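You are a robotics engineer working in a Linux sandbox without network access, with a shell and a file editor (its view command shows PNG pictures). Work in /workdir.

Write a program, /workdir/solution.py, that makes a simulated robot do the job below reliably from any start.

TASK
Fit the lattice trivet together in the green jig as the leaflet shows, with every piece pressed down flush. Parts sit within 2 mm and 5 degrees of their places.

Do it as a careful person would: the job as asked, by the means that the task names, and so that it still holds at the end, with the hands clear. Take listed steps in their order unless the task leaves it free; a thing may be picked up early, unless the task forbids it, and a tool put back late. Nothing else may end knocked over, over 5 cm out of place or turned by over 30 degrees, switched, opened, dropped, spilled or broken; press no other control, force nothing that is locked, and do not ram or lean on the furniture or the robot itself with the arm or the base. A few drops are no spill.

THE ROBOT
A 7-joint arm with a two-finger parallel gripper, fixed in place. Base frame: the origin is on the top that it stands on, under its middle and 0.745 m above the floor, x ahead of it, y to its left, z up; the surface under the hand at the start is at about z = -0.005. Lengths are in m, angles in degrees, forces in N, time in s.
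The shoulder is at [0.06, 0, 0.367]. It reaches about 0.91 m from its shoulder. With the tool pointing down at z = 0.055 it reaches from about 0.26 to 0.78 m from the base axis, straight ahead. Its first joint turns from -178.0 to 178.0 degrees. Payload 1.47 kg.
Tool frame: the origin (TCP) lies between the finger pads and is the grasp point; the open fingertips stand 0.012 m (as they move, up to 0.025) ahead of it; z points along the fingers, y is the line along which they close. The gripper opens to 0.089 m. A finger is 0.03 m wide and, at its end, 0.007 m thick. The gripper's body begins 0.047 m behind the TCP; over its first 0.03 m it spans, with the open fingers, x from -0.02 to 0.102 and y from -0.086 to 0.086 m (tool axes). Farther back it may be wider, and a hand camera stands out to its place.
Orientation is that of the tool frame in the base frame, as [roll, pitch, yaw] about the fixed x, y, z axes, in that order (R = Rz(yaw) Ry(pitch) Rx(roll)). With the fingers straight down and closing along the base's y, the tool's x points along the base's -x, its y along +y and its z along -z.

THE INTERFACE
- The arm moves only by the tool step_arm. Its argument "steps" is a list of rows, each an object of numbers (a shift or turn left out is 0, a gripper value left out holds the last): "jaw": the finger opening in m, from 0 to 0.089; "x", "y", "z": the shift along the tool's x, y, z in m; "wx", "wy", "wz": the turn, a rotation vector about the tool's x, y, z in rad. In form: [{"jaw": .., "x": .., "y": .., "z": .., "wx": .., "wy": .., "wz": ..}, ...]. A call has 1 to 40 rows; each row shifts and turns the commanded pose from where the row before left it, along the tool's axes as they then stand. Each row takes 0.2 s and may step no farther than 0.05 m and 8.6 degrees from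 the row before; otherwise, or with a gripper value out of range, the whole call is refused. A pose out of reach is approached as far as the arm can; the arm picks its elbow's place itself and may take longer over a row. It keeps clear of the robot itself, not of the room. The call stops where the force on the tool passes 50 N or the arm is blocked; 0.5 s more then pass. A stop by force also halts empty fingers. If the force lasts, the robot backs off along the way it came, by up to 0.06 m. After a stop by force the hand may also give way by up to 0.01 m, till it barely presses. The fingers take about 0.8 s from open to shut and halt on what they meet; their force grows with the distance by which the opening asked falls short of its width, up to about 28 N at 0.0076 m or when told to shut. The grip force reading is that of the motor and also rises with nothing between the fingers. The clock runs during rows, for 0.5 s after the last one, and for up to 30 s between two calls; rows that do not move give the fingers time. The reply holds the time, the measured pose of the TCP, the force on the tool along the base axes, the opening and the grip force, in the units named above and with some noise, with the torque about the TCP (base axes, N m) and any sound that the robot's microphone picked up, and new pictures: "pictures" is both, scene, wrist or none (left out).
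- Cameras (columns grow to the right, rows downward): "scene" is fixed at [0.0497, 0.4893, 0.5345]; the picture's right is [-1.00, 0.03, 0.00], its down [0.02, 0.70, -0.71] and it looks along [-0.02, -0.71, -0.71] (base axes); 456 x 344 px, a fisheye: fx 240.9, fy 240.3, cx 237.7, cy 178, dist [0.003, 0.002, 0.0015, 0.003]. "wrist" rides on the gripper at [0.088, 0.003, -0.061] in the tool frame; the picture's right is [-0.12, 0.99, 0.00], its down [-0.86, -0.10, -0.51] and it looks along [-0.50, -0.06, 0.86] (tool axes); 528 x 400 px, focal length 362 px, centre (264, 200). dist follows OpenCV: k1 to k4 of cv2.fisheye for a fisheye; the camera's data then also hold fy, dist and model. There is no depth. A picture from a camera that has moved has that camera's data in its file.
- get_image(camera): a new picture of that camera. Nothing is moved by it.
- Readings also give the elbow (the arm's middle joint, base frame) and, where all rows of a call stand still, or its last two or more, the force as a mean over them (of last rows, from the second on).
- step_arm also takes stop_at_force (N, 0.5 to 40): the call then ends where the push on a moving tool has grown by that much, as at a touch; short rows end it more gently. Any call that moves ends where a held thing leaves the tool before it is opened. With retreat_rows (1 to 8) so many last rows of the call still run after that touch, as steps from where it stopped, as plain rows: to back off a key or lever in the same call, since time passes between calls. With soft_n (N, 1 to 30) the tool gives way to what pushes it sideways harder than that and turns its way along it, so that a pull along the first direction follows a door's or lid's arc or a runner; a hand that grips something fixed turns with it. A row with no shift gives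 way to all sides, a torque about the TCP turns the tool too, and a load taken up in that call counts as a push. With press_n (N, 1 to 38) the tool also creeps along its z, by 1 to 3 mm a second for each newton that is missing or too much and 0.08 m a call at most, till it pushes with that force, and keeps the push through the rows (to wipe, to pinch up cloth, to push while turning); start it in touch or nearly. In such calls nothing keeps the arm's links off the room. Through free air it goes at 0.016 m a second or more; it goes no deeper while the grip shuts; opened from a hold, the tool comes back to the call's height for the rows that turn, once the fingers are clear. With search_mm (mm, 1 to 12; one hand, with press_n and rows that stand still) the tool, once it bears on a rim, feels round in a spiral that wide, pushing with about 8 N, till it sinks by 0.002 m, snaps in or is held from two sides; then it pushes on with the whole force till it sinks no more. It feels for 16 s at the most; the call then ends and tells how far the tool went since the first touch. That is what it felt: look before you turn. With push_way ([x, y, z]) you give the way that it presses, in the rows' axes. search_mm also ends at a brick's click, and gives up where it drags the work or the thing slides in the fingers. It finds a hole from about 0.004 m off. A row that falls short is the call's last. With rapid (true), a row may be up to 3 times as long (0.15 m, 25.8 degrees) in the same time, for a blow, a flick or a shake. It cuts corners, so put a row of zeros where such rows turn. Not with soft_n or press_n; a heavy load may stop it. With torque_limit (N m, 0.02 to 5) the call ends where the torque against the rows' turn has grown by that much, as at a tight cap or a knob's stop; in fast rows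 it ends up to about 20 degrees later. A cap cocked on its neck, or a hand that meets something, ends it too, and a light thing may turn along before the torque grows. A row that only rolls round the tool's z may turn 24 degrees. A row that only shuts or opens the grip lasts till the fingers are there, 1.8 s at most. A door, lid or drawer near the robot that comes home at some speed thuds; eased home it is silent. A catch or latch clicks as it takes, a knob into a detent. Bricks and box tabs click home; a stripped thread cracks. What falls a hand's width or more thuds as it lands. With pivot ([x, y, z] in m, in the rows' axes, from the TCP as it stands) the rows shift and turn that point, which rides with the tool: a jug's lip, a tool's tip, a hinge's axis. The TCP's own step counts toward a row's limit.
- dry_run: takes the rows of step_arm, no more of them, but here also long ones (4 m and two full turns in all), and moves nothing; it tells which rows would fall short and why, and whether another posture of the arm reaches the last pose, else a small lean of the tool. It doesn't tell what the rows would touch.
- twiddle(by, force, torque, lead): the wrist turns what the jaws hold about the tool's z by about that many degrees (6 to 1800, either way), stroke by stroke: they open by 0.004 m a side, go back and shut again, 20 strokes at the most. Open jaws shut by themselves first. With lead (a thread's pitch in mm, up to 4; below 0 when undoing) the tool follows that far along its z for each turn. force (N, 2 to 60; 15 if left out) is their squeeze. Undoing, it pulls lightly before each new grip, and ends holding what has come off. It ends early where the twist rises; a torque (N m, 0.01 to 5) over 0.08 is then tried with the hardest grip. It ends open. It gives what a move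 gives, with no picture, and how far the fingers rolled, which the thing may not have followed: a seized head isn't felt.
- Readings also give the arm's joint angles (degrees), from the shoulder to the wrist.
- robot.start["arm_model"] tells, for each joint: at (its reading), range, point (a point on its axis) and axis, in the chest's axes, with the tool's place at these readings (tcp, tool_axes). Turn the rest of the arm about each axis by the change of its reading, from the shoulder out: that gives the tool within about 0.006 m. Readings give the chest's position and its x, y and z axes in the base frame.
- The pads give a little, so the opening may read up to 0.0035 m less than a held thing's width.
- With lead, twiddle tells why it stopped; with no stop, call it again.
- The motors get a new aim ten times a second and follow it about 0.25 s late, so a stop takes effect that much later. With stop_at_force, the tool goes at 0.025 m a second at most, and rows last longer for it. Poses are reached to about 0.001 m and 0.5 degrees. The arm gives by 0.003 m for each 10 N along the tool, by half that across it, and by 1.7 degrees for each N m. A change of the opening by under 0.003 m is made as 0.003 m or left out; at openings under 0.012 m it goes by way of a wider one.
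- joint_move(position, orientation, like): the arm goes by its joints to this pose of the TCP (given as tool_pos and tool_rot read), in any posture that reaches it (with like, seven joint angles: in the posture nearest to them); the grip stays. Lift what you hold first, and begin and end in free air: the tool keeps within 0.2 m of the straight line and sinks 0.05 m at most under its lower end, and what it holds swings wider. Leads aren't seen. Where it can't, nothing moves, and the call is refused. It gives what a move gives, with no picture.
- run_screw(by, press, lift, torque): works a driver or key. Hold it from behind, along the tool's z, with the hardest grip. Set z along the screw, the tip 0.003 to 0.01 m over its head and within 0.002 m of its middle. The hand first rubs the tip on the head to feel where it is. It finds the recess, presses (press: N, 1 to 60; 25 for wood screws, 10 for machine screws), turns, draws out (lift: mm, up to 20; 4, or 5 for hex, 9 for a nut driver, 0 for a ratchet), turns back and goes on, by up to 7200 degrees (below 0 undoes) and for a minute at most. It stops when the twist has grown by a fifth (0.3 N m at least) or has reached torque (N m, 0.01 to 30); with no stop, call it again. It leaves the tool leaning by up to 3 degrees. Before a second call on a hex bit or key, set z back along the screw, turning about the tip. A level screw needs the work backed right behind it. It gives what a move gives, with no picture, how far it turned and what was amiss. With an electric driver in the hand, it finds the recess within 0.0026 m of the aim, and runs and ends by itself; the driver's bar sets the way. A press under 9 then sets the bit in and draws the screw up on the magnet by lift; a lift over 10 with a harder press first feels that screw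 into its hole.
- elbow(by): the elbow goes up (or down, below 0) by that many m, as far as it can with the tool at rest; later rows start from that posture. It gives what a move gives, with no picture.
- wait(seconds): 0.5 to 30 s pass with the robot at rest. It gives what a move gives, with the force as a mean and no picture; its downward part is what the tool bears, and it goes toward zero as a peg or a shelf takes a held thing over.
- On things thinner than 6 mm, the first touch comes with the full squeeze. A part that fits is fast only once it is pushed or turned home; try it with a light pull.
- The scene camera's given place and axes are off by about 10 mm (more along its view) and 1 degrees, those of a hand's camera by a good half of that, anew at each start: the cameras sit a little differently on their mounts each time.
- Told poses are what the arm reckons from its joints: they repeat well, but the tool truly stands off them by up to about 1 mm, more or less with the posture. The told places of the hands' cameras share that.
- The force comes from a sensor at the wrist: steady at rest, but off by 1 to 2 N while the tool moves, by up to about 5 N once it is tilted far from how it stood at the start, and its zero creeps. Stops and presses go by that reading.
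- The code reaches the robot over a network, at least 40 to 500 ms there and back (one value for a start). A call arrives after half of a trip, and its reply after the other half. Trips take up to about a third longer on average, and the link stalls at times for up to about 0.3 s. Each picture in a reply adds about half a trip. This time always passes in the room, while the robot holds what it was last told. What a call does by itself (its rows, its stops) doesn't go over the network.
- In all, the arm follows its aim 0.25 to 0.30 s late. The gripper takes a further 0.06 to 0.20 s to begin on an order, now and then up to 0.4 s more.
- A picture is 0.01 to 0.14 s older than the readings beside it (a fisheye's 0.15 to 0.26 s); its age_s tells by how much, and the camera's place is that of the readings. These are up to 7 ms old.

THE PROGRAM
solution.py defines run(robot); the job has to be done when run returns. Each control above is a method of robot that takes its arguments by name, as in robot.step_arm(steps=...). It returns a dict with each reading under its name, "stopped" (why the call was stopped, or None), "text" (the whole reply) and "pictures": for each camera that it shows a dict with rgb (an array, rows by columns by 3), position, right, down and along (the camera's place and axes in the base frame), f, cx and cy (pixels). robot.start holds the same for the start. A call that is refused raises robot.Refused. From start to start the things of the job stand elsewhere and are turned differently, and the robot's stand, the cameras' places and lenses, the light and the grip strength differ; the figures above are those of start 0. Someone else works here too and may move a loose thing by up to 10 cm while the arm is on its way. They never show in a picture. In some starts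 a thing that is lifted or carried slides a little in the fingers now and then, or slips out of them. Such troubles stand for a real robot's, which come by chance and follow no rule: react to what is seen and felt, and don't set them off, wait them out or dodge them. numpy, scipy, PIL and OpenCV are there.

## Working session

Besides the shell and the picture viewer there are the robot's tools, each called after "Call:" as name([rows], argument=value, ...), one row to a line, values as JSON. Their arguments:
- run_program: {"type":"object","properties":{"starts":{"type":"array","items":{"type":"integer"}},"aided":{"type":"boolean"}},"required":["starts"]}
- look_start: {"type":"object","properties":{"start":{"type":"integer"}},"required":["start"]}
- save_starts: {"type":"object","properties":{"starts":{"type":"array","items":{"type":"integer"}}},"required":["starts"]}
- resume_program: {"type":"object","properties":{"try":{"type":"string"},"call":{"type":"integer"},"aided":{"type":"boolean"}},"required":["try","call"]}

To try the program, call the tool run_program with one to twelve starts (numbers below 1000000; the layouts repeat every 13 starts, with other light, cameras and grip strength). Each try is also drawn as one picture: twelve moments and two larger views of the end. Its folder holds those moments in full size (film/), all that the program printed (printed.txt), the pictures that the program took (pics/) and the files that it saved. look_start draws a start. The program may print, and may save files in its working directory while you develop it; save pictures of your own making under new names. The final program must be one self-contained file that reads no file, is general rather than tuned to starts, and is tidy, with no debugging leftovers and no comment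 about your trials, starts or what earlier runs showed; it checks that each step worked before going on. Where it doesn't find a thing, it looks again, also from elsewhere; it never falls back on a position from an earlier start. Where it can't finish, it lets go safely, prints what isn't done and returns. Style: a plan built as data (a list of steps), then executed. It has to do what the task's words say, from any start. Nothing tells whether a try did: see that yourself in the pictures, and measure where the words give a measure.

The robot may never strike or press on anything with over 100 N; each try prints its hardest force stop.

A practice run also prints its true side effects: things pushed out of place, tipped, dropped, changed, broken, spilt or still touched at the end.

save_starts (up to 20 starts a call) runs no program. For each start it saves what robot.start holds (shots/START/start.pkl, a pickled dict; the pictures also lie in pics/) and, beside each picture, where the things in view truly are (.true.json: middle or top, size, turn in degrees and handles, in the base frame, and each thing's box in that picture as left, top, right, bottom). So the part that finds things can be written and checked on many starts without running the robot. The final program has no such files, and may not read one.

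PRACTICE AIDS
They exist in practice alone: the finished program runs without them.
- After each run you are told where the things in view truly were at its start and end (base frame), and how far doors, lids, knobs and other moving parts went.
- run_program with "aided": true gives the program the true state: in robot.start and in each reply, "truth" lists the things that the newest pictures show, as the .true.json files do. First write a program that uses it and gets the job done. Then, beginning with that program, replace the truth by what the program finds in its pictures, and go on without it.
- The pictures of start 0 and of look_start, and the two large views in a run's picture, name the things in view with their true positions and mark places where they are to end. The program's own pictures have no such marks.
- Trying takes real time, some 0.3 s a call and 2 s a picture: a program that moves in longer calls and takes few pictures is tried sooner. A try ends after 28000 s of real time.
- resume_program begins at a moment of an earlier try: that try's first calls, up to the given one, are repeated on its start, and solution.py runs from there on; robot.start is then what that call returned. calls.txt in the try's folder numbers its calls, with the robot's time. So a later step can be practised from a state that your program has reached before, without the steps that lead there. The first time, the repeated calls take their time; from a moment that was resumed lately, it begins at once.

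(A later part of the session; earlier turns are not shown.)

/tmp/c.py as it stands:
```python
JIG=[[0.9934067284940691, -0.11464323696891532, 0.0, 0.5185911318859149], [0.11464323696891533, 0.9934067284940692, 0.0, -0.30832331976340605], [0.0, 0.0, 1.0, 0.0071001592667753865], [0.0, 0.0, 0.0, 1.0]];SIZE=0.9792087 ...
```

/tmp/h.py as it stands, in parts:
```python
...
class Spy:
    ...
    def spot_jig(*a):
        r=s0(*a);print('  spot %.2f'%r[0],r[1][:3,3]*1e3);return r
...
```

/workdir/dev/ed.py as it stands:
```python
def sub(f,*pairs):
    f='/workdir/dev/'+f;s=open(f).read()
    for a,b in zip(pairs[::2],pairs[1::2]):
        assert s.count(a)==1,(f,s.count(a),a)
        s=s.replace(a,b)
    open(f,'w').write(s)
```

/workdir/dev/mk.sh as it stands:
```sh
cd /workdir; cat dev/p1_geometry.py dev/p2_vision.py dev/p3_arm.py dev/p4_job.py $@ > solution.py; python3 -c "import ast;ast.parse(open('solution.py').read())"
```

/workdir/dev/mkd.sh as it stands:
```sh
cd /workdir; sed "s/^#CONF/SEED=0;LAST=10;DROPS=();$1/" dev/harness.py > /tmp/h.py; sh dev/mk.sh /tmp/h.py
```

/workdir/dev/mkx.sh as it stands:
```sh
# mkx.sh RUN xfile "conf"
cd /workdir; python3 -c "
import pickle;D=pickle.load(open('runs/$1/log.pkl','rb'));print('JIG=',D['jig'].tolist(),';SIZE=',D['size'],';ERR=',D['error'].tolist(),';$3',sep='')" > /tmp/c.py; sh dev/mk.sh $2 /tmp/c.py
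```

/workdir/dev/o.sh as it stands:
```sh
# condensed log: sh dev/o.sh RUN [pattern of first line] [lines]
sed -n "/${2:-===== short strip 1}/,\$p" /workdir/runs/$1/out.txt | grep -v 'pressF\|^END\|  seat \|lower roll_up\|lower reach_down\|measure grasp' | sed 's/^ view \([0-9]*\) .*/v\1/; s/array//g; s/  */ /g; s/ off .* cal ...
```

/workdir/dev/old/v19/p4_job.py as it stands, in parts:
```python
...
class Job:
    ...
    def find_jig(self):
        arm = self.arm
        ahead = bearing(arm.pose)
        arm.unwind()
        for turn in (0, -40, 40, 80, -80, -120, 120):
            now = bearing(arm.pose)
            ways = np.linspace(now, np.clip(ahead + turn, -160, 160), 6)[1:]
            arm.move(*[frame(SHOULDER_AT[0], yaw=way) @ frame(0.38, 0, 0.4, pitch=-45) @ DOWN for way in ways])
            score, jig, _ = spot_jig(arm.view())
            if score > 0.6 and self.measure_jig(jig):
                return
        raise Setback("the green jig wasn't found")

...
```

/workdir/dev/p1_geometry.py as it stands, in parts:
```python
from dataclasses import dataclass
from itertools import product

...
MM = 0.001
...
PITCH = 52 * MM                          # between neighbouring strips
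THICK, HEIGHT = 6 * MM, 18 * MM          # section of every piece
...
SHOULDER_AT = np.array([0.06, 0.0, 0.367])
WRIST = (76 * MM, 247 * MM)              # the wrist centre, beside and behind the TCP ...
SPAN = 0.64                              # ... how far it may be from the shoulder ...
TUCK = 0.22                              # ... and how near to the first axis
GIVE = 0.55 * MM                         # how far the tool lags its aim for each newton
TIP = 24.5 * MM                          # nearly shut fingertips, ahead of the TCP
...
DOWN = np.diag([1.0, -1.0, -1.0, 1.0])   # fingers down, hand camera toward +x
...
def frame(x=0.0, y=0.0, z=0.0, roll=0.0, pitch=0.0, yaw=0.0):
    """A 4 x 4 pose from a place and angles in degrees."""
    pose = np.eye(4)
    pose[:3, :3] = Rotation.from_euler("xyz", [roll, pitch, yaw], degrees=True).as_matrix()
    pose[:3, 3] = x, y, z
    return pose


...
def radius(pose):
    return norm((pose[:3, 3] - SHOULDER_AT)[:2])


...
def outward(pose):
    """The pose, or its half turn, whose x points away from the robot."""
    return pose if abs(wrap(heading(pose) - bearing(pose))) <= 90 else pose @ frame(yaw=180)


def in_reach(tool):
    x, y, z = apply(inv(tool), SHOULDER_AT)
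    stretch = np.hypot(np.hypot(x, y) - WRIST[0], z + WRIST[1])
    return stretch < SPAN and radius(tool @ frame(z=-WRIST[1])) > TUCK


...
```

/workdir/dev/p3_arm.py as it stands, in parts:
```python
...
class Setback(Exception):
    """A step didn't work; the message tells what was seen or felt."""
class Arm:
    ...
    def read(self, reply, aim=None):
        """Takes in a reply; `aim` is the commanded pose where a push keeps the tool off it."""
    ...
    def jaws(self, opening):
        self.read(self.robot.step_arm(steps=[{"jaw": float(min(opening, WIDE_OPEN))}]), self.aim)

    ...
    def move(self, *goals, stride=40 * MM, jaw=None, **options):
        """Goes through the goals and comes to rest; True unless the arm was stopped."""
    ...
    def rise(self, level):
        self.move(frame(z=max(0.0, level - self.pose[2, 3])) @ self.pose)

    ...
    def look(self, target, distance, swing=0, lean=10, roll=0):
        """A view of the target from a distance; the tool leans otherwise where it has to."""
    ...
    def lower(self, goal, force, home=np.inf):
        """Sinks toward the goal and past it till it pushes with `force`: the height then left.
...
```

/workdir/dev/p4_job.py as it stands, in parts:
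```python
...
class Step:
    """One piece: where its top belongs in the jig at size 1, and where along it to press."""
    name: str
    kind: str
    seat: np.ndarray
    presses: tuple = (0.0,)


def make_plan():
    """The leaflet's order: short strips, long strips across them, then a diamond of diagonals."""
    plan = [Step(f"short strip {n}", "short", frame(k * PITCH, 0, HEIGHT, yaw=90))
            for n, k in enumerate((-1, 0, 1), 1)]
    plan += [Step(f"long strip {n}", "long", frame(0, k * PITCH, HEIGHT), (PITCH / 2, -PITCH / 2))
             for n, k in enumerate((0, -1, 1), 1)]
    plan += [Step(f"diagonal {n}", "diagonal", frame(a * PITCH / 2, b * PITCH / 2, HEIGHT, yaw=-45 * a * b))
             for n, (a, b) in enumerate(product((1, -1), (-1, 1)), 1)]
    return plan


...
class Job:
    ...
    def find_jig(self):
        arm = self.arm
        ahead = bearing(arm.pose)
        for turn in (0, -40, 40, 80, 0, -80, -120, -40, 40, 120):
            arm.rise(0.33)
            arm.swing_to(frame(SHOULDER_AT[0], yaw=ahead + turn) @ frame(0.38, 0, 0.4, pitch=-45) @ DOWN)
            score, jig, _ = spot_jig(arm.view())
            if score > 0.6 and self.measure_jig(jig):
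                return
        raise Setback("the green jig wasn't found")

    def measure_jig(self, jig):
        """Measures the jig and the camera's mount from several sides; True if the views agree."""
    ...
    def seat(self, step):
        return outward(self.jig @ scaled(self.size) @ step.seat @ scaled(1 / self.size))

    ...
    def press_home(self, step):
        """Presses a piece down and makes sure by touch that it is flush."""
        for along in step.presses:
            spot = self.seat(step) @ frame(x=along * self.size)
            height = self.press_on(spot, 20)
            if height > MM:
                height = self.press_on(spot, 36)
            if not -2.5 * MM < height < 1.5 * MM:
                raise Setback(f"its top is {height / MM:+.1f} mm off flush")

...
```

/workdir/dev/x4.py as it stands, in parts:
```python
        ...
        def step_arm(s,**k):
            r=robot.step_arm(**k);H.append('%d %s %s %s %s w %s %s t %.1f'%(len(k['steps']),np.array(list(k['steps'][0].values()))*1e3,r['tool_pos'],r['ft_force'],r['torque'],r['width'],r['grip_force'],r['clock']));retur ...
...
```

View /workdir/runs/045_start108/film.png

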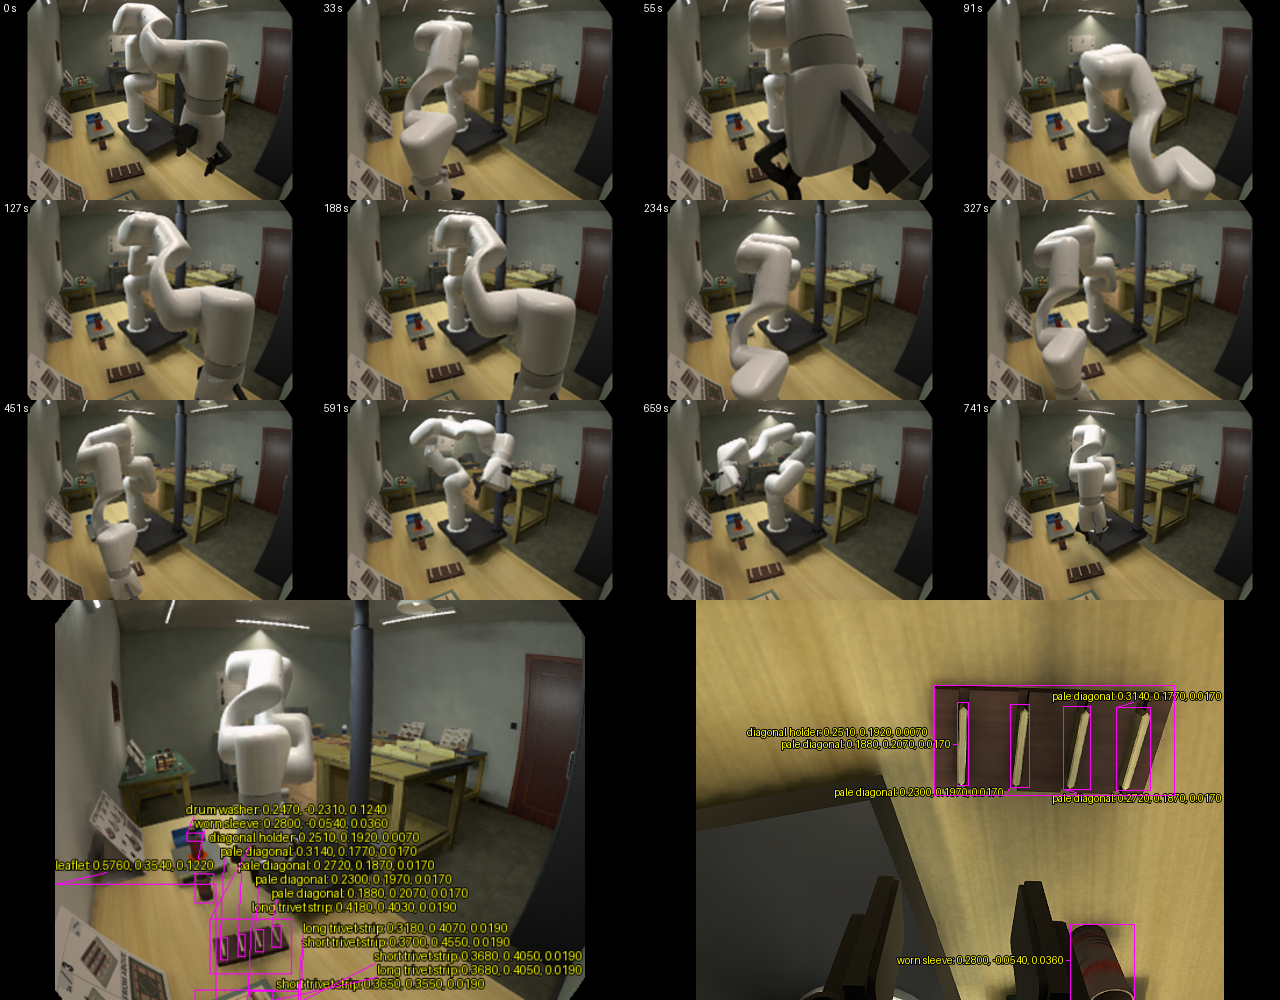

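```bash
cd /workdir && python3 - <<'E'
exec(open('/workdir/dev/ed.py').read())
sub('p1_geometry.py','''SPAN = 0.64                              # ... how far it may be from the shoulder ...
TUCK = 0.22                              # ... and how near to the first axis
''','''SPAN = (0.24, 0.64)                      # ... and how near to and far from the shoulder it may be
''','''    stretch = np.hypot(np.hypot(x, y) - WRIST[0], z + WRIST[1])
    return stretch < SPAN and radius(tool @ frame(z=-WRIST[1])) > TUCK
''','''    return SPAN[0] < np.hypot(np.hypot(x, y) - WRIST[0], z + WRIST[1]) < SPAN[1]
''','from dataclasses import dataclass\n','from contextlib import suppress\nfrom dataclasses import dataclass\n')
s=open('dev/p4_job.py').read()
a=s.index('        for turn in (0, -40');b=s.index('        raise Setback("the green jig')
s=s[:a]+'''        for turn in (0, -40, 40, 80, -80, -120, 120):
            with suppress(Setback):
                arm.rise(0.33)
                place = frame(SHOULDER_AT[0], yaw=ahead + turn) @ frame(x=0.58)
                score, jig, _ = spot_jig(arm.look(place, 0.52, lean=36))
                if score > 0.6 and self.measure_jig(jig):
                    return
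'''+s[b:]
open('dev/p4_job.py','w').write(s)
E
cat > dev/x14.py <<'E'


def run(robot):
    np.set_printoptions(suppress=True,precision=1,linewidth=200)
    robot.start['pictures']=robot.get_image(camera='wrist')['pictures']
    job=Job(robot);arm=job.arm;job.jig=np.array(JIG);job.size=SIZE;arm.mount_error=np.array(ERR)
    plan=make_plan();rng=np.random.default_rng(0);arm.jaws(0)
    for name in VARS:
        H=[];n=0
        for k in range(N):
            spot=job.seat(plan[3])@frame((26+rng.normal()*3)*MM,rng.normal()*.5*MM)
            if name=='yaw': spot=spot@frame(yaw=-60)
            goal=spot@frame(z=TIP)@DOWN
            arm.move(frame(z=(7+rng.random())*MM)@goal)
            if name=='lower':
                arm.move(frame(z=2*MM)@goal)
                try: arm.lower(goal,5)
                except Setback: pass
            else:
                o=dict(press_n=7.0) if name=='hard' else dict(press_n=7.0,soft_n=2)
                r=robot.step_arm(steps=[{}]*6,**o);arm.read(r)
            if arm.stopped: n+=1;print(name,arm.stopped[:75],(arm.pose-goal)[:3,3]*1e3,arm.force,arm.width)
            else: H.append((arm.pose-goal)[2,3]*1e3)
        print(name,n,'of',N,np.percentile(H,[0,50,100]))
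E
sh dev/mkx.sh 045_start108 dev/x14.py "VARS=('base','yaw','hard');N=120"
```

```text
  File "<string>", line 2
    import pickle;D=pickle.load(open('runs/045_start108/log.pkl','rb'));print('JIG=',D['jig'].tolist(),';SIZE=',D['size'],';ERR=',D['error'].tolist(),';VARS=('base','yaw','hard');N=120',sep='')
                                                                                                                                                      ^^^^^^^^^^^^^
SyntaxError: invalid syntax. Perhaps you forgot a comma?
```

Call:
resume_program(try="045_start108", call=376, aided=true)

```text
start 108: the program crashed; ended at 476 s after 1 calls; force stops 2, the hardest at 50 N; side effects: trivet long2 is still touched; picture: runs/046_start108/film.png
truly, at the start (base frame, m): short trivet strip middle [0.163, 0.613, 0.017], turned -76.0 degrees; long trivet strip middle [0.406, 0.678, 0.017], turned 77.0 degrees; short trivet strip middle [0.205, 0.623, 0.017], turned -76.0 degrees; long trivet strip middle [0.448, 0.668, 0.017], turned 77.0 degrees; short trivet strip middle [0.247, 0.633, 0.017], turned -76.0 degrees; long trivet strip middle [0.49, 0.658, 0.017], turned 77.0 degrees; pale diagonal middle [0.188, 0.207, 0.017], turned 76.0 degrees; pale diagonal middle [0.23, 0.197, 0.017], turned 76.0 degrees; pale diagonal middle [0.272, 0.187, 0.017], turned 76.0 degrees; pale diagonal middle [0.314, 0.177, 0.017], turned 76.0 degrees; short strip holder middle [0.205, 0.623, 0.007], turned -76.0 degrees; diagonal holder middle [0.251, 0.192, 0.007], turned -104.0 degrees; long strip holder middle [0.448, 0.668, 0.007], turned -103.0 degrees
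truly, at the end (base frame, m): short trivet strip middle [0.365, 0.355, 0.019], turned 177.0 degrees; long trivet strip middle [0.368, 0.405, 0.019], turned 87.0 degrees; short trivet strip middle [0.368, 0.405, 0.019], turned 177.0 degrees; long trivet strip middle [0.418, 0.403, 0.019], turned 87.0 degrees; short trivet strip middle [0.37, 0.455, 0.019], turned 177.0 degrees; long trivet strip middle [0.318, 0.407, 0.019], turned 87.0 degrees; diagonal holder middle [0.251, 0.192, 0.007], turned -104.0 degrees; leaflet middle [0.576, 0.354, 0.122], turned -96.0 degrees; short strip holder middle [0.205, 0.623, 0.007], turned -76.0 degrees
Traceback (most recent call last):
  File "solution.py", line 1069, in run
    job=Job(robot);arm=job.arm;job.jig=np.array(JIG);job.size=SIZE;arm.mount_error=np.array(ERR)
                                                ^^^
NameError: name 'JIG' is not defined
```

```bash
cd /workdir && sed -i "s/in VARS:/in ('base','yaw','hard'):/" dev/x14.py && sh dev/mkx.sh 045_start108 dev/x14.py "N=120"
```

```text
(no output)
```

Call:
resume_program(try="045_start108", call=377, aided=true)

```text
start 108: the program ran to its end; ended at 1627 s after 722 calls; force stops 0; side effects: trivet long0 is still touched; picture: runs/047_start108/film.png
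truly, at the start (base frame, m): short trivet strip middle [0.163, 0.613, 0.017], turned -76.0 degrees; long trivet strip middle [0.406, 0.678, 0.017], turned 77.0 degrees; short trivet strip middle [0.205, 0.623, 0.017], turned -76.0 degrees; long trivet strip middle [0.448, 0.668, 0.017], turned 77.0 degrees; short trivet strip middle [0.247, 0.633, 0.017], turned -76.0 degrees; long trivet strip middle [0.49, 0.658, 0.017], turned 77.0 degrees; pale diagonal middle [0.188, 0.207, 0.017], turned 76.0 degrees; pale diagonal middle [0.23, 0.197, 0.017], turned 76.0 degrees; pale diagonal middle [0.272, 0.187, 0.017], turned 76.0 degrees; pale diagonal middle [0.314, 0.177, 0.017], turned 76.0 degrees; short strip holder middle [0.205, 0.623, 0.007], turned -76.0 degrees; diagonal holder middle [0.251, 0.192, 0.007], turned -104.0 degrees; long strip holder middle [0.448, 0.668, 0.007], turned -103.0 degrees
truly, at the end (base frame, m): short trivet strip middle [0.365, 0.355, 0.019], turned 177.0 degrees; long trivet strip middle [0.368, 0.405, 0.019], turned 87.0 degrees; short trivet strip middle [0.368, 0.405, 0.019], turned 177.0 degrees; long trivet strip middle [0.418, 0.402, 0.019], turned 87.0 degrees; short trivet strip middle [0.37, 0.455, 0.019], turned 177.0 degrees; long trivet strip middle [0.318, 0.407, 0.019], turned 87.0 degrees; pale diagonal middle [0.188, 0.207, 0.017], turned 76.0 degrees; pale diagonal middle [0.23, 0.197, 0.017], turned 76.0 degrees; leaflet middle [0.576, 0.354, 0.122], turned -96.0 degrees; short strip holder middle [0.205, 0.623, 0.007], turned -76.0 degrees; diagonal holder middle [0.251, 0.192, 0.007], turned -104.0 degrees
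base 0 of 120 [-0.3 -0.   0.3]
yaw 0 of 120 [-0.2 -0.   0.3]
hard 0 of 120 [-0.3 -0.   0.2]
```

```bash
cd /workdir && python3 - <<'E'
import glob,re
for f in sorted(glob.glob('runs/0[2-4]*/out.txt')):
    L=open(f).read().split('\n');step=''
    T=dict((int(l.split()[0]),float(l.split()[1])) for l in open(f.replace('out.txt','calls.txt')) if l[0].isdigit())
    for i,l in enumerate(L):
        if l.startswith('====='): step=' '.join(l.split()[1:-2])
        if '!!' in l and 'passed its limit' in l:
            n=int(l.split()[1])
            print(f[5:-8].replace('_start',':'),step,n,re.search(r'row \d+',l)[0],'dt %.1f'%(T.get(n,0)-T.get(n-1,0)),'|',' '.join(L[i-1].split()[:4]),'|',' | '.join(' '.join(x.split()[:6]) for x in L[i+1:i+4]))
E
```

```text
026:3 long strip 1 223 row 5 dt 1.7 | press 20 0.3 call | pressF 20 [0.1 0.2 0. ] | press 20 0.6 call 224 | ===== long strip 2 call 224
026:6 long strip 1 221 row 5 dt 1.5 | measure seated long [-0.5 | pressF 20 [-0.5 0.4 1.6] | press 20 0.3 call 222 | pressF 20 [-1.7 2.5 20.4]
026:6 long strip 2 274 row 5 dt 1.5 | measure seated long [-0.59 | pressF 20 [0. 0.4 1.1] | press 20 0.3 call 275 | pressF 20 [-0.5 1.3 19.4]
027:2 short strip 2 241 row 6 dt 2.1 | measure seated short [ | pressF 20 [-2.7 3. 18.8] | press 20 -0.2 call 243 | ===== short strip 3 call 243
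027:5 short strip 1 101 row 18 dt 4.1 | lower tip_up 2 left | pinch [-0.6 0.55 24.31] [-179.8 0.1 | lower tip_up 2 left 0.3 off | pinch [-0. 0.7 24.61] [180. 0.1
033:1 short strip 2 116 row 3 dt 1.4 | measure seated short [-0.02 | pressF 20 [-0.9 0.2 1.9] | press 20 -0.9 call 117 | ===== short strip 3 call 117
033:1 long strip 3 511 row 5 dt 1.7 | press 36 -0.9 call | pressF 20 [-0.1 0.2 17.8] | press 20 -1.0 call 513 | ===== diagonal 1 call 513
041:3 diagonal 1 936 row 1 dt 2.1 | lower lean_up 2 left | diagonal 1: the fingers didn't get | Stopped: diagonal 1 couldn't be fitted. | END short strip 1 TRUE [-0.
041:8 long strip 2 400 row 2 dt 0.9 | press 20 -0.4 call | pressF 20 [0. 0.2 0.9] | press 20 0.3 call 401 | ===== long strip 3 call 401
041:8 diagonal 3 970 row 2 dt 0.8 | diagonal 3: the fingers | view 105 call 976 t 1276.9 | measure seated diagonal [0.64 0.26 0.75 | view 106 call 980 t 1281.9
045:108 long strip 1 253 row 5 dt 1.5 | press 20 0.2 call | pressF 20 [-1.5 -1.8 18.4] | press 20 -0.5 call 255 | ===== long strip 2 call 255
045:108 long strip 2 315 row 6 dt 1.7 | press 20 0.1 call | pressF 20 [-2. -2. 19.4] | press 20 -0.1 call 317 | ===== long strip 3 call 317
045:115 short strip 2 134 row 2 dt 1.1 | measure seated short [ | pressF 20 [0.1 0.4 1.4] | press 20 0.3 call 135 | ===== short strip 3 call 135
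```

```bash
cd /workdir && sh dev/o.sh 045_start108 "===== long strip 1" 14 | grep -v upright; grep -h 'lower feel' runs/045_start108/out.txt | head -8; cat > dev/x15.py <<'E'


def run(robot):
    np.set_printoptions(suppress=True,precision=1,linewidth=200)
    robot.start['pictures']=robot.get_image(camera='wrist')['pictures']
    job=Job(robot);arm=job.arm;job.jig=np.array(JIG);job.size=SIZE;arm.mount_error=np.array(ERR)
    P=arm.pose;print(arm.force,arm.width,arm.squeeze)
    for k in range(14):
        r=robot.step_arm(steps=[{'z':0.0015}]);arm.read(r)
        print(k,(arm.pose-P)[:3,3]*1e3,arm.force,arm.width,arm.squeeze,arm.stopped or '')
E
sh dev/mkx.sh 045_start108 dev/x15.py "N=120"
```

```text
===== long strip 1 call 188
v31 v32 v33 v34  hold [25.64 0. 20.48] [180. -7.8 0. ] w 0.0056 26.7 call 218
v35  measure insert held long [ 0. -0.48 0. 0. -0.28] sup 0.91 ends 0.00 n 54 TRUE [-1.1 0.7 1.2] yaw 0 tilt 0
 lower feel 7 left -0.1 call 241
v36  measure seated long [ 0.75 -0.39 0.09 -0.25 -0.03] sup 0.99 ends 1.00 n 114 TRUE [-0.6 0.1 -0.3] yaw -0 tilt 0
 press 20 0.2 call 251
 !! 253 stopped in row 5: the force on the tool passed its limit at 50 N (the readings are from after the stop); the c
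 press 20 -0.5 call 255
===== long strip 2 call 255
  lower feel 4.5 left 2.6 off [-0.4   0.33] F [-2.3  -2.21  5.7 ] T [-0.   -0.18 -0.03] call 79
  lower feel 4.5 left -0.7 off [0.18 0.22] F [-1.09 -2.55  5.  ] T [0.   0.12 0.  ] call 128
  lower feel 4.5 left 0.6 off [-0.06 -0.26] F [-1.19 -2.46  7.1 ] T [-0.05  0.22  0.04] call 178
  lower feel 7 left -0.1 off [ 1.19 -0.1 ] F [-1.44  0.94 10.1 ] T [ 0.02  0.3  -0.04] call 241
  lower feel 7 left 0.1 off [ 0.53 -0.15] F [-2.72  2.47 10.5 ] T [0.06 0.23 0.02] call 303
  lower feel 7 left -0.2 off [ 0.1  -0.01] F [-2.08  1.5   8.  ] T [0.03 0.09 0.07] call 363
```

Call:
resume_program(try="045_start108", call=252, aided=true)

```text
start 108: the program ran to its end; ended at 335 s after 15 calls; force stops 1, the hardest at 50 N; side effects: trivet long0 is still touched; picture: runs/048_start108/film.png
truly, at the start (base frame, m): short trivet strip middle [0.163, 0.613, 0.017], turned -76.0 degrees; long trivet strip middle [0.406, 0.678, 0.017], turned 77.0 degrees; short trivet strip middle [0.205, 0.623, 0.017], turned -76.0 degrees; long trivet strip middle [0.448, 0.668, 0.017], turned 77.0 degrees; short trivet strip middle [0.247, 0.633, 0.017], turned -76.0 degrees; long trivet strip middle [0.49, 0.658, 0.017], turned 77.0 degrees; pale diagonal middle [0.188, 0.207, 0.017], turned 76.0 degrees; pale diagonal middle [0.23, 0.197, 0.017], turned 76.0 degrees; pale diagonal middle [0.272, 0.187, 0.017], turned 76.0 degrees; pale diagonal middle [0.314, 0.177, 0.017], turned 76.0 degrees; short strip holder middle [0.205, 0.623, 0.007], turned -76.0 degrees; diagonal holder middle [0.251, 0.192, 0.007], turned -104.0 degrees; long strip holder middle [0.448, 0.668, 0.007], turned -103.0 degrees
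truly, at the end (base frame, m): short trivet strip middle [0.365, 0.355, 0.019], turned 177.0 degrees; long trivet strip middle [0.368, 0.405, 0.019], turned 87.0 degrees; short trivet strip middle [0.368, 0.405, 0.019], turned 177.0 degrees; short trivet strip middle [0.37, 0.455, 0.019], turned 177.0 degrees; pale diagonal middle [0.188, 0.207, 0.017], turned 76.0 degrees; pale diagonal middle [0.23, 0.197, 0.017], turned 76.0 degrees; leaflet middle [0.576, 0.354, 0.122], turned -96.0 degrees; diagonal holder middle [0.251, 0.192, 0.007], turned -104.0 degrees; short strip holder middle [0.205, 0.623, 0.007], turned -76.0 degrees
[-0.2 -0.1  0.1] 0.0 22.4
0 [ 0.   0.3 -1.4] [-0.1 -0.2  0.3] 0.0 22.6 
1 [ 0.1  0.3 -2.7] [-0.3 -0.1  0.1] 0.0 22.8 
2 [ 0.   0.2 -4.6] [-0.2 -0.2  0.1] 0.0 22.6 
3 [-0.3  0.3 -5.8] [0.1 0.  0.3] 0.0 23.0 
4 [ 0.   0.3 -6.9] [-0.7 -1.3  5.2] 0.0 22.0 
5 [ 0.3  0.9 -6.7] [-1.1 -1.8  7.5] 0.0 22.2 
6 [ 0.5  1.1 -6.7] [-2.7 -4.2 15.6] 0.0 22.1 
7 [ 0.2  1.3 -6.6] [-3.5 -4.6 17.2] 0.0 22.0 
8 [ 0.9  2.1 -6.9] [-3.  -2.4 17.7] 0.0 22.2 
9 [-0.1  1.9 -6.5] [-0.4 -0.5  1.6] 0.0 21.7 stopped in row 1: the force on the tool passed its limit at 50 N (the readings are from after the stop); the commanded pose is now the measured one
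10 [ 0.1  2.4 -6.7] [-1.3 -1.8  5.2] 0.0 22.2 
11 [ 0.7  2.4 -6.9] [-1.1 -2.4  7.2] 0.0 21.8 
12 [ 0.9  2.4 -6.9] [-1.4 -2.2  8.8] 0.0 21.8 
13 [ 1.   2.4 -7.1] [-2.8 -3.8 13.5] 0.0 22.1
```

```bash
cd /workdir && cat > dev/x14.py <<'E'


def run(robot):
    np.set_printoptions(suppress=True,precision=1,linewidth=200)
    robot.start['pictures']=robot.get_image(camera='wrist')['pictures']
    job=Job(robot);arm=job.arm;job.jig=np.array(JIG);job.size=SIZE;arm.mount_error=np.array(ERR)
    plan=make_plan();rng=np.random.default_rng(0);arm.jaws(0)
    for name in ('base','yaw','one'):
        H=[];S=[]
        for k in range(N):
            y=rng.uniform(-2,2)
            spot=job.seat(plan[3])@frame((-26+rng.normal()*1)*MM,y*MM)
            if name=='yaw': spot=outward(spot@frame(yaw=90))
            if name=='one': spot=spot@frame(y=4*MM)
            goal=spot@frame(z=TIP)@DOWN
            arm.move(frame(z=12*MM)@arm.pose,frame(z=(7+rng.random())*MM)@goal)
            for f in (7.,20.):
                arm.read(robot.step_arm(steps=[{}]*6,press_n=f,soft_n=2))
                if arm.stopped: S.append((f,round(y,1),arm.stopped[15:16],arm.stopped[60:63]))
            H.append((arm.pose-goal)[2,3]*1e3)
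        print(name,len(S),'of',N,np.percentile(H,[0,50,100]),S)
E
sh dev/mkx.sh 045_start108 dev/x14.py "N=100"
```

```text
(no output)
```

Call:
resume_program(try="045_start108", call=252, aided=true)

```text
start 108: the program ran to its end; ended at 1876 s after 902 calls; force stops 4, the hardest at 50 N; side effects: trivet long0 is still touched; picture: runs/049_start108/film.png
truly, at the start (base frame, m): short trivet strip middle [0.163, 0.613, 0.017], turned -76.0 degrees; long trivet strip middle [0.406, 0.678, 0.017], turned 77.0 degrees; short trivet strip middle [0.205, 0.623, 0.017], turned -76.0 degrees; long trivet strip middle [0.448, 0.668, 0.017], turned 77.0 degrees; short trivet strip middle [0.247, 0.633, 0.017], turned -76.0 degrees; long trivet strip middle [0.49, 0.658, 0.017], turned 77.0 degrees; pale diagonal middle [0.188, 0.207, 0.017], turned 76.0 degrees; pale diagonal middle [0.23, 0.197, 0.017], turned 76.0 degrees; pale diagonal middle [0.272, 0.187, 0.017], turned 76.0 degrees; pale diagonal middle [0.314, 0.177, 0.017], turned 76.0 degrees; short strip holder middle [0.205, 0.623, 0.007], turned -76.0 degrees; diagonal holder middle [0.251, 0.192, 0.007], turned -104.0 degrees; long strip holder middle [0.448, 0.668, 0.007], turned -103.0 degrees
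truly, at the end (base frame, m): short trivet strip middle [0.365, 0.355, 0.019], turned 177.0 degrees; long trivet strip middle [0.368, 0.405, 0.019], turned 87.0 degrees; short trivet strip middle [0.368, 0.405, 0.019], turned 177.0 degrees; short trivet strip middle [0.37, 0.455, 0.019], turned 177.0 degrees; pale diagonal middle [0.188, 0.207, 0.017], turned 76.0 degrees; pale diagonal middle [0.23, 0.197, 0.017], turned 76.0 degrees; leaflet middle [0.576, 0.354, 0.122], turned -96.0 degrees; diagonal holder middle [0.251, 0.192, 0.007], turned -104.0 degrees; short strip holder middle [0.205, 0.623, 0.007], turned -76.0 degrees
base 1 of 100 [-8.2 -7.7  0.2] [(20.0, -0.7, '2', '50 ')]
yaw 0 of 100 [-0.3 -0.1  0.2] []
one 0 of 100 [-8.1 -7.7  0.1] []
```

```bash
cd /workdir && sed -i 's/arm.move(frame(z=12\*MM)@arm.pose,frame/arm.move(frame(z=20*MM)@arm.pose);arm.move(frame/' dev/x14.py && sh dev/mkx.sh 045_start108 dev/x14.py "N=100"
```

```text
(no output)
```

Call:
resume_program(try="045_start108", call=252, aided=true)

```text
start 108: the program ran to its end; ended at 2232 s after 1202 calls; force stops 10, the hardest at 50 N; side effects: trivet long0 is still touched; picture: runs/050_start108/film.png
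truly, at the start (base frame, m): short trivet strip middle [0.163, 0.613, 0.017], turned -76.0 degrees; long trivet strip middle [0.406, 0.678, 0.017], turned 77.0 degrees; short trivet strip middle [0.205, 0.623, 0.017], turned -76.0 degrees; long trivet strip middle [0.448, 0.668, 0.017], turned 77.0 degrees; short trivet strip middle [0.247, 0.633, 0.017], turned -76.0 degrees; long trivet strip middle [0.49, 0.658, 0.017], turned 77.0 degrees; pale diagonal middle [0.188, 0.207, 0.017], turned 76.0 degrees; pale diagonal middle [0.23, 0.197, 0.017], turned 76.0 degrees; pale diagonal middle [0.272, 0.187, 0.017], turned 76.0 degrees; pale diagonal middle [0.314, 0.177, 0.017], turned 76.0 degrees; short strip holder middle [0.205, 0.623, 0.007], turned -76.0 degrees; diagonal holder middle [0.251, 0.192, 0.007], turned -104.0 degrees; long strip holder middle [0.448, 0.668, 0.007], turned -103.0 degrees
truly, at the end (base frame, m): short trivet strip middle [0.365, 0.355, 0.019], turned 177.0 degrees; long trivet strip middle [0.368, 0.405, 0.019], turned 87.0 degrees; short trivet strip middle [0.368, 0.405, 0.019], turned 177.0 degrees; short trivet strip middle [0.37, 0.455, 0.019], turned 177.0 degrees; pale diagonal middle [0.188, 0.207, 0.017], turned 76.0 degrees; pale diagonal middle [0.23, 0.197, 0.017], turned 76.0 degrees; leaflet middle [0.576, 0.354, 0.122], turned -96.0 degrees; diagonal holder middle [0.251, 0.192, 0.007], turned -104.0 degrees; short strip holder middle [0.205, 0.623, 0.007], turned -76.0 degrees
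base 10 of 100 [-0.5 -0.1  0.3] [(7.0, -0.8, '5', '50 '), (20.0, -1.2, '6', '50 '), (7.0, -0.3, '6', '50 '), (20.0, 1.0, '6', '50 '), (20.0, 1.8, '4', '50 '), (20.0, 0.7, '5', '50 '), (20.0, 0.8, '4', '50 '), (20.0, -0.7, '2', '50 '), (20.0, 1.1, '4', '50 '), (20.0, -0.3, '2', '50 ')]
yaw 0 of 100 [-0.4 -0.1  0.2] []
one 0 of 100 [-0.4 -0.2  0.1] []
```

```bash
cd /workdir && python3 - <<'E'
exec(open('/workdir/dev/ed.py').read())
sub('p4_job.py','''    presses: tuple = (0.0,)
''','''    presses: tuple = (PITCH / 2, -PITCH / 2)
''','''frame(0, k * PITCH, HEIGHT), (PITCH / 2, -PITCH / 2))''','''frame(0, k * PITCH, HEIGHT))''',
'''HEIGHT, yaw=-45 * a * b))''','''HEIGHT, yaw=-45 * a * b), (0.0,))''',
'''            spot = self.seat(step) @ frame(x=along * self.size)
''','''            spot = outward(self.seat(step) @ frame(x=along * self.size, yaw=90))
''','"""Presses a piece down and makes sure','"""Presses a piece down, with the fingertips across it, and makes sure')
E
cat > dev/fs.py <<'E'
import sys,glob,re
for pat in sys.argv[1:]:
  for f in sorted(glob.glob(f'/workdir/runs/{pat}*/out.txt')):
    o=[];sup=[];pr=[]
    for l in open(f):
        w=l.split()
        if l.startswith('====='): o.append('|'+w[1][0]+w[-3]+':')
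        if l.startswith('  lower feel'): o.append('%.0f'%float(w[4]))
        if l.startswith('  press '): pr.append(float(w[2]))
    E=[l for l in open(f) if l.startswith('END') and 'TRUE' in l]
    err=[max(abs(float(x)) for x in re.search(r'\[(.*)\]',l)[1].split()) for l in E]
    print(f.split('start')[1][:-8],' '.join(o).replace(': ',':').replace('-0','0'),'press %.1f..%.1f'%(min(pr[1:] or [0]),max(pr[1:] or [0])),'end %.1f'%max(err or [99]))
E
python3 dev/fs.py 045 026
```

```text
104 |s1:1 |s2:-1 |s3:0 |l1:0 |l2:1 |l3:0 |d1:19 19 19 1 |d2:1 |d3:0 |d4:0 press -0.4..0.0 end 0.9
105  press 0.0..0.0 end 99.0
106 |s1:1 |s2:0 |s3:0 |l1:0 |l2:0 |l3:0 |d1:1 |d2:1 |d3:0 |d4:0 press -0.5..0.2 end 0.6
107 |s1:0 |s2:0 |s3:0 |l1:0 |l2:0 |l3:0 |d1:0 |d2:0 |d3:1 |d4:2 press -0.7..-0.1 end 1.0
108 |s1:3 |s2:-1 |s3:1 |l1:0 |l2:0 |l3:0 |d1: press -0.5..0.3 end 228.0
109 |s1:-1 |s2:1 |s3:0 |l1:0 |l2:0 |l3:2 |d1:0 |d2:2 |d3:0 |d4:1 press -0.7..0.0 end 2.2
110  press 0.0..0.0 end 99.0
111 |s1:0 |s2:0 |s3:0 |l1:0 |l2:0 |l3:0 |d1:0 |d2:0 |d3:0 |d4:0 press -0.7..-0.1 end 1.0
112  press 0.0..0.0 end 99.0
113  press 0.0..0.0 end 99.0
114 |s1:0 |s2:1 |s3:0 |l1:0 |l2:0 |l3:0 |d1:0 |d2:0 |d3:2 |d4:0 press -0.2..0.2 end 1.1
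115 |s1:2 |s2:0 |s3:0 |l1:0 |l2:0 |l3:0 |d1:0 |d2:0 |d3:18 0 |d4:1 press -0.5..0.3 end 0.7
1 |s1:1 |s2:0 |s3:0 |l1:11 2 |l2:1 |l3:1 |d1:2 |d2:1 |d3:1 |d4:1 press -1.5..-0.4 end 1.2
11 |s1:0 |s2:2 |s3:0 |l1:0 |l2:0 |l3:1 |d1:1 |d2:1 |d3:1 |d4:1 press -0.8..-0.4 end 1.0
2 |s1:0 |s2:0 |s3:0 |l1:0 |l2:2 |l3:11 10 10 2 |d1:2 |d2:2 |d3:1 |d4:1 press -1.6..-0.1 end 1.2
3 |s1:0 |s2:0 |s3:0 |l1:0 |l2:0 |l3:0 |d1:0 |d2:0 |d3:0 |d4:0 press -0.5..0.6 end 1.3
4 |s1:3 |s2:0 |s3:2 |l1:0 |l2:0 |l3:0 |d1: press -0.8..-0.3 end 228.1
5 |s1:-1 |s2:-1 |s3:0 |l1:-1 |l2:0 |l3:-1 |d1:0 |d2:1 |d3:0 |d4:17 0 press -0.9..0.1 end 1.7
6 |s1:0 |s2:0 |s3:0 |l1:-1 |l2:0 |l3:0 |d1:2 |d2:19 0 |d3:1 |d4:0 press -0.7..0.3 end 1.4
7 |s1:0 |s2: press -0.2..-0.2 end 255.2
9 |s1:0 |s2:0 |s3:1 |l1:0 |l2:0 |l3:0 |d1:1 |d2:0 |d3:1 |d4:1 press -1.0..-0.3 end 1.1
```

```bash
cd /workdir && ls runs/042_start2 runs/042_start2/film | tr '\n' ' '; sh dev/mkd.sh pass
```

```text
runs/042_start2: calls.txt film film.png pics printed.txt solution.py  runs/042_start2/film: 00_0s.png 01_36s.png 02_85s.png 03_129s.png 04_204s.png 05_286s.png 06_445s.png 07_614s.png 08_755s.png 09_884s.png 10_1087s.png 11_1238s.png 
```

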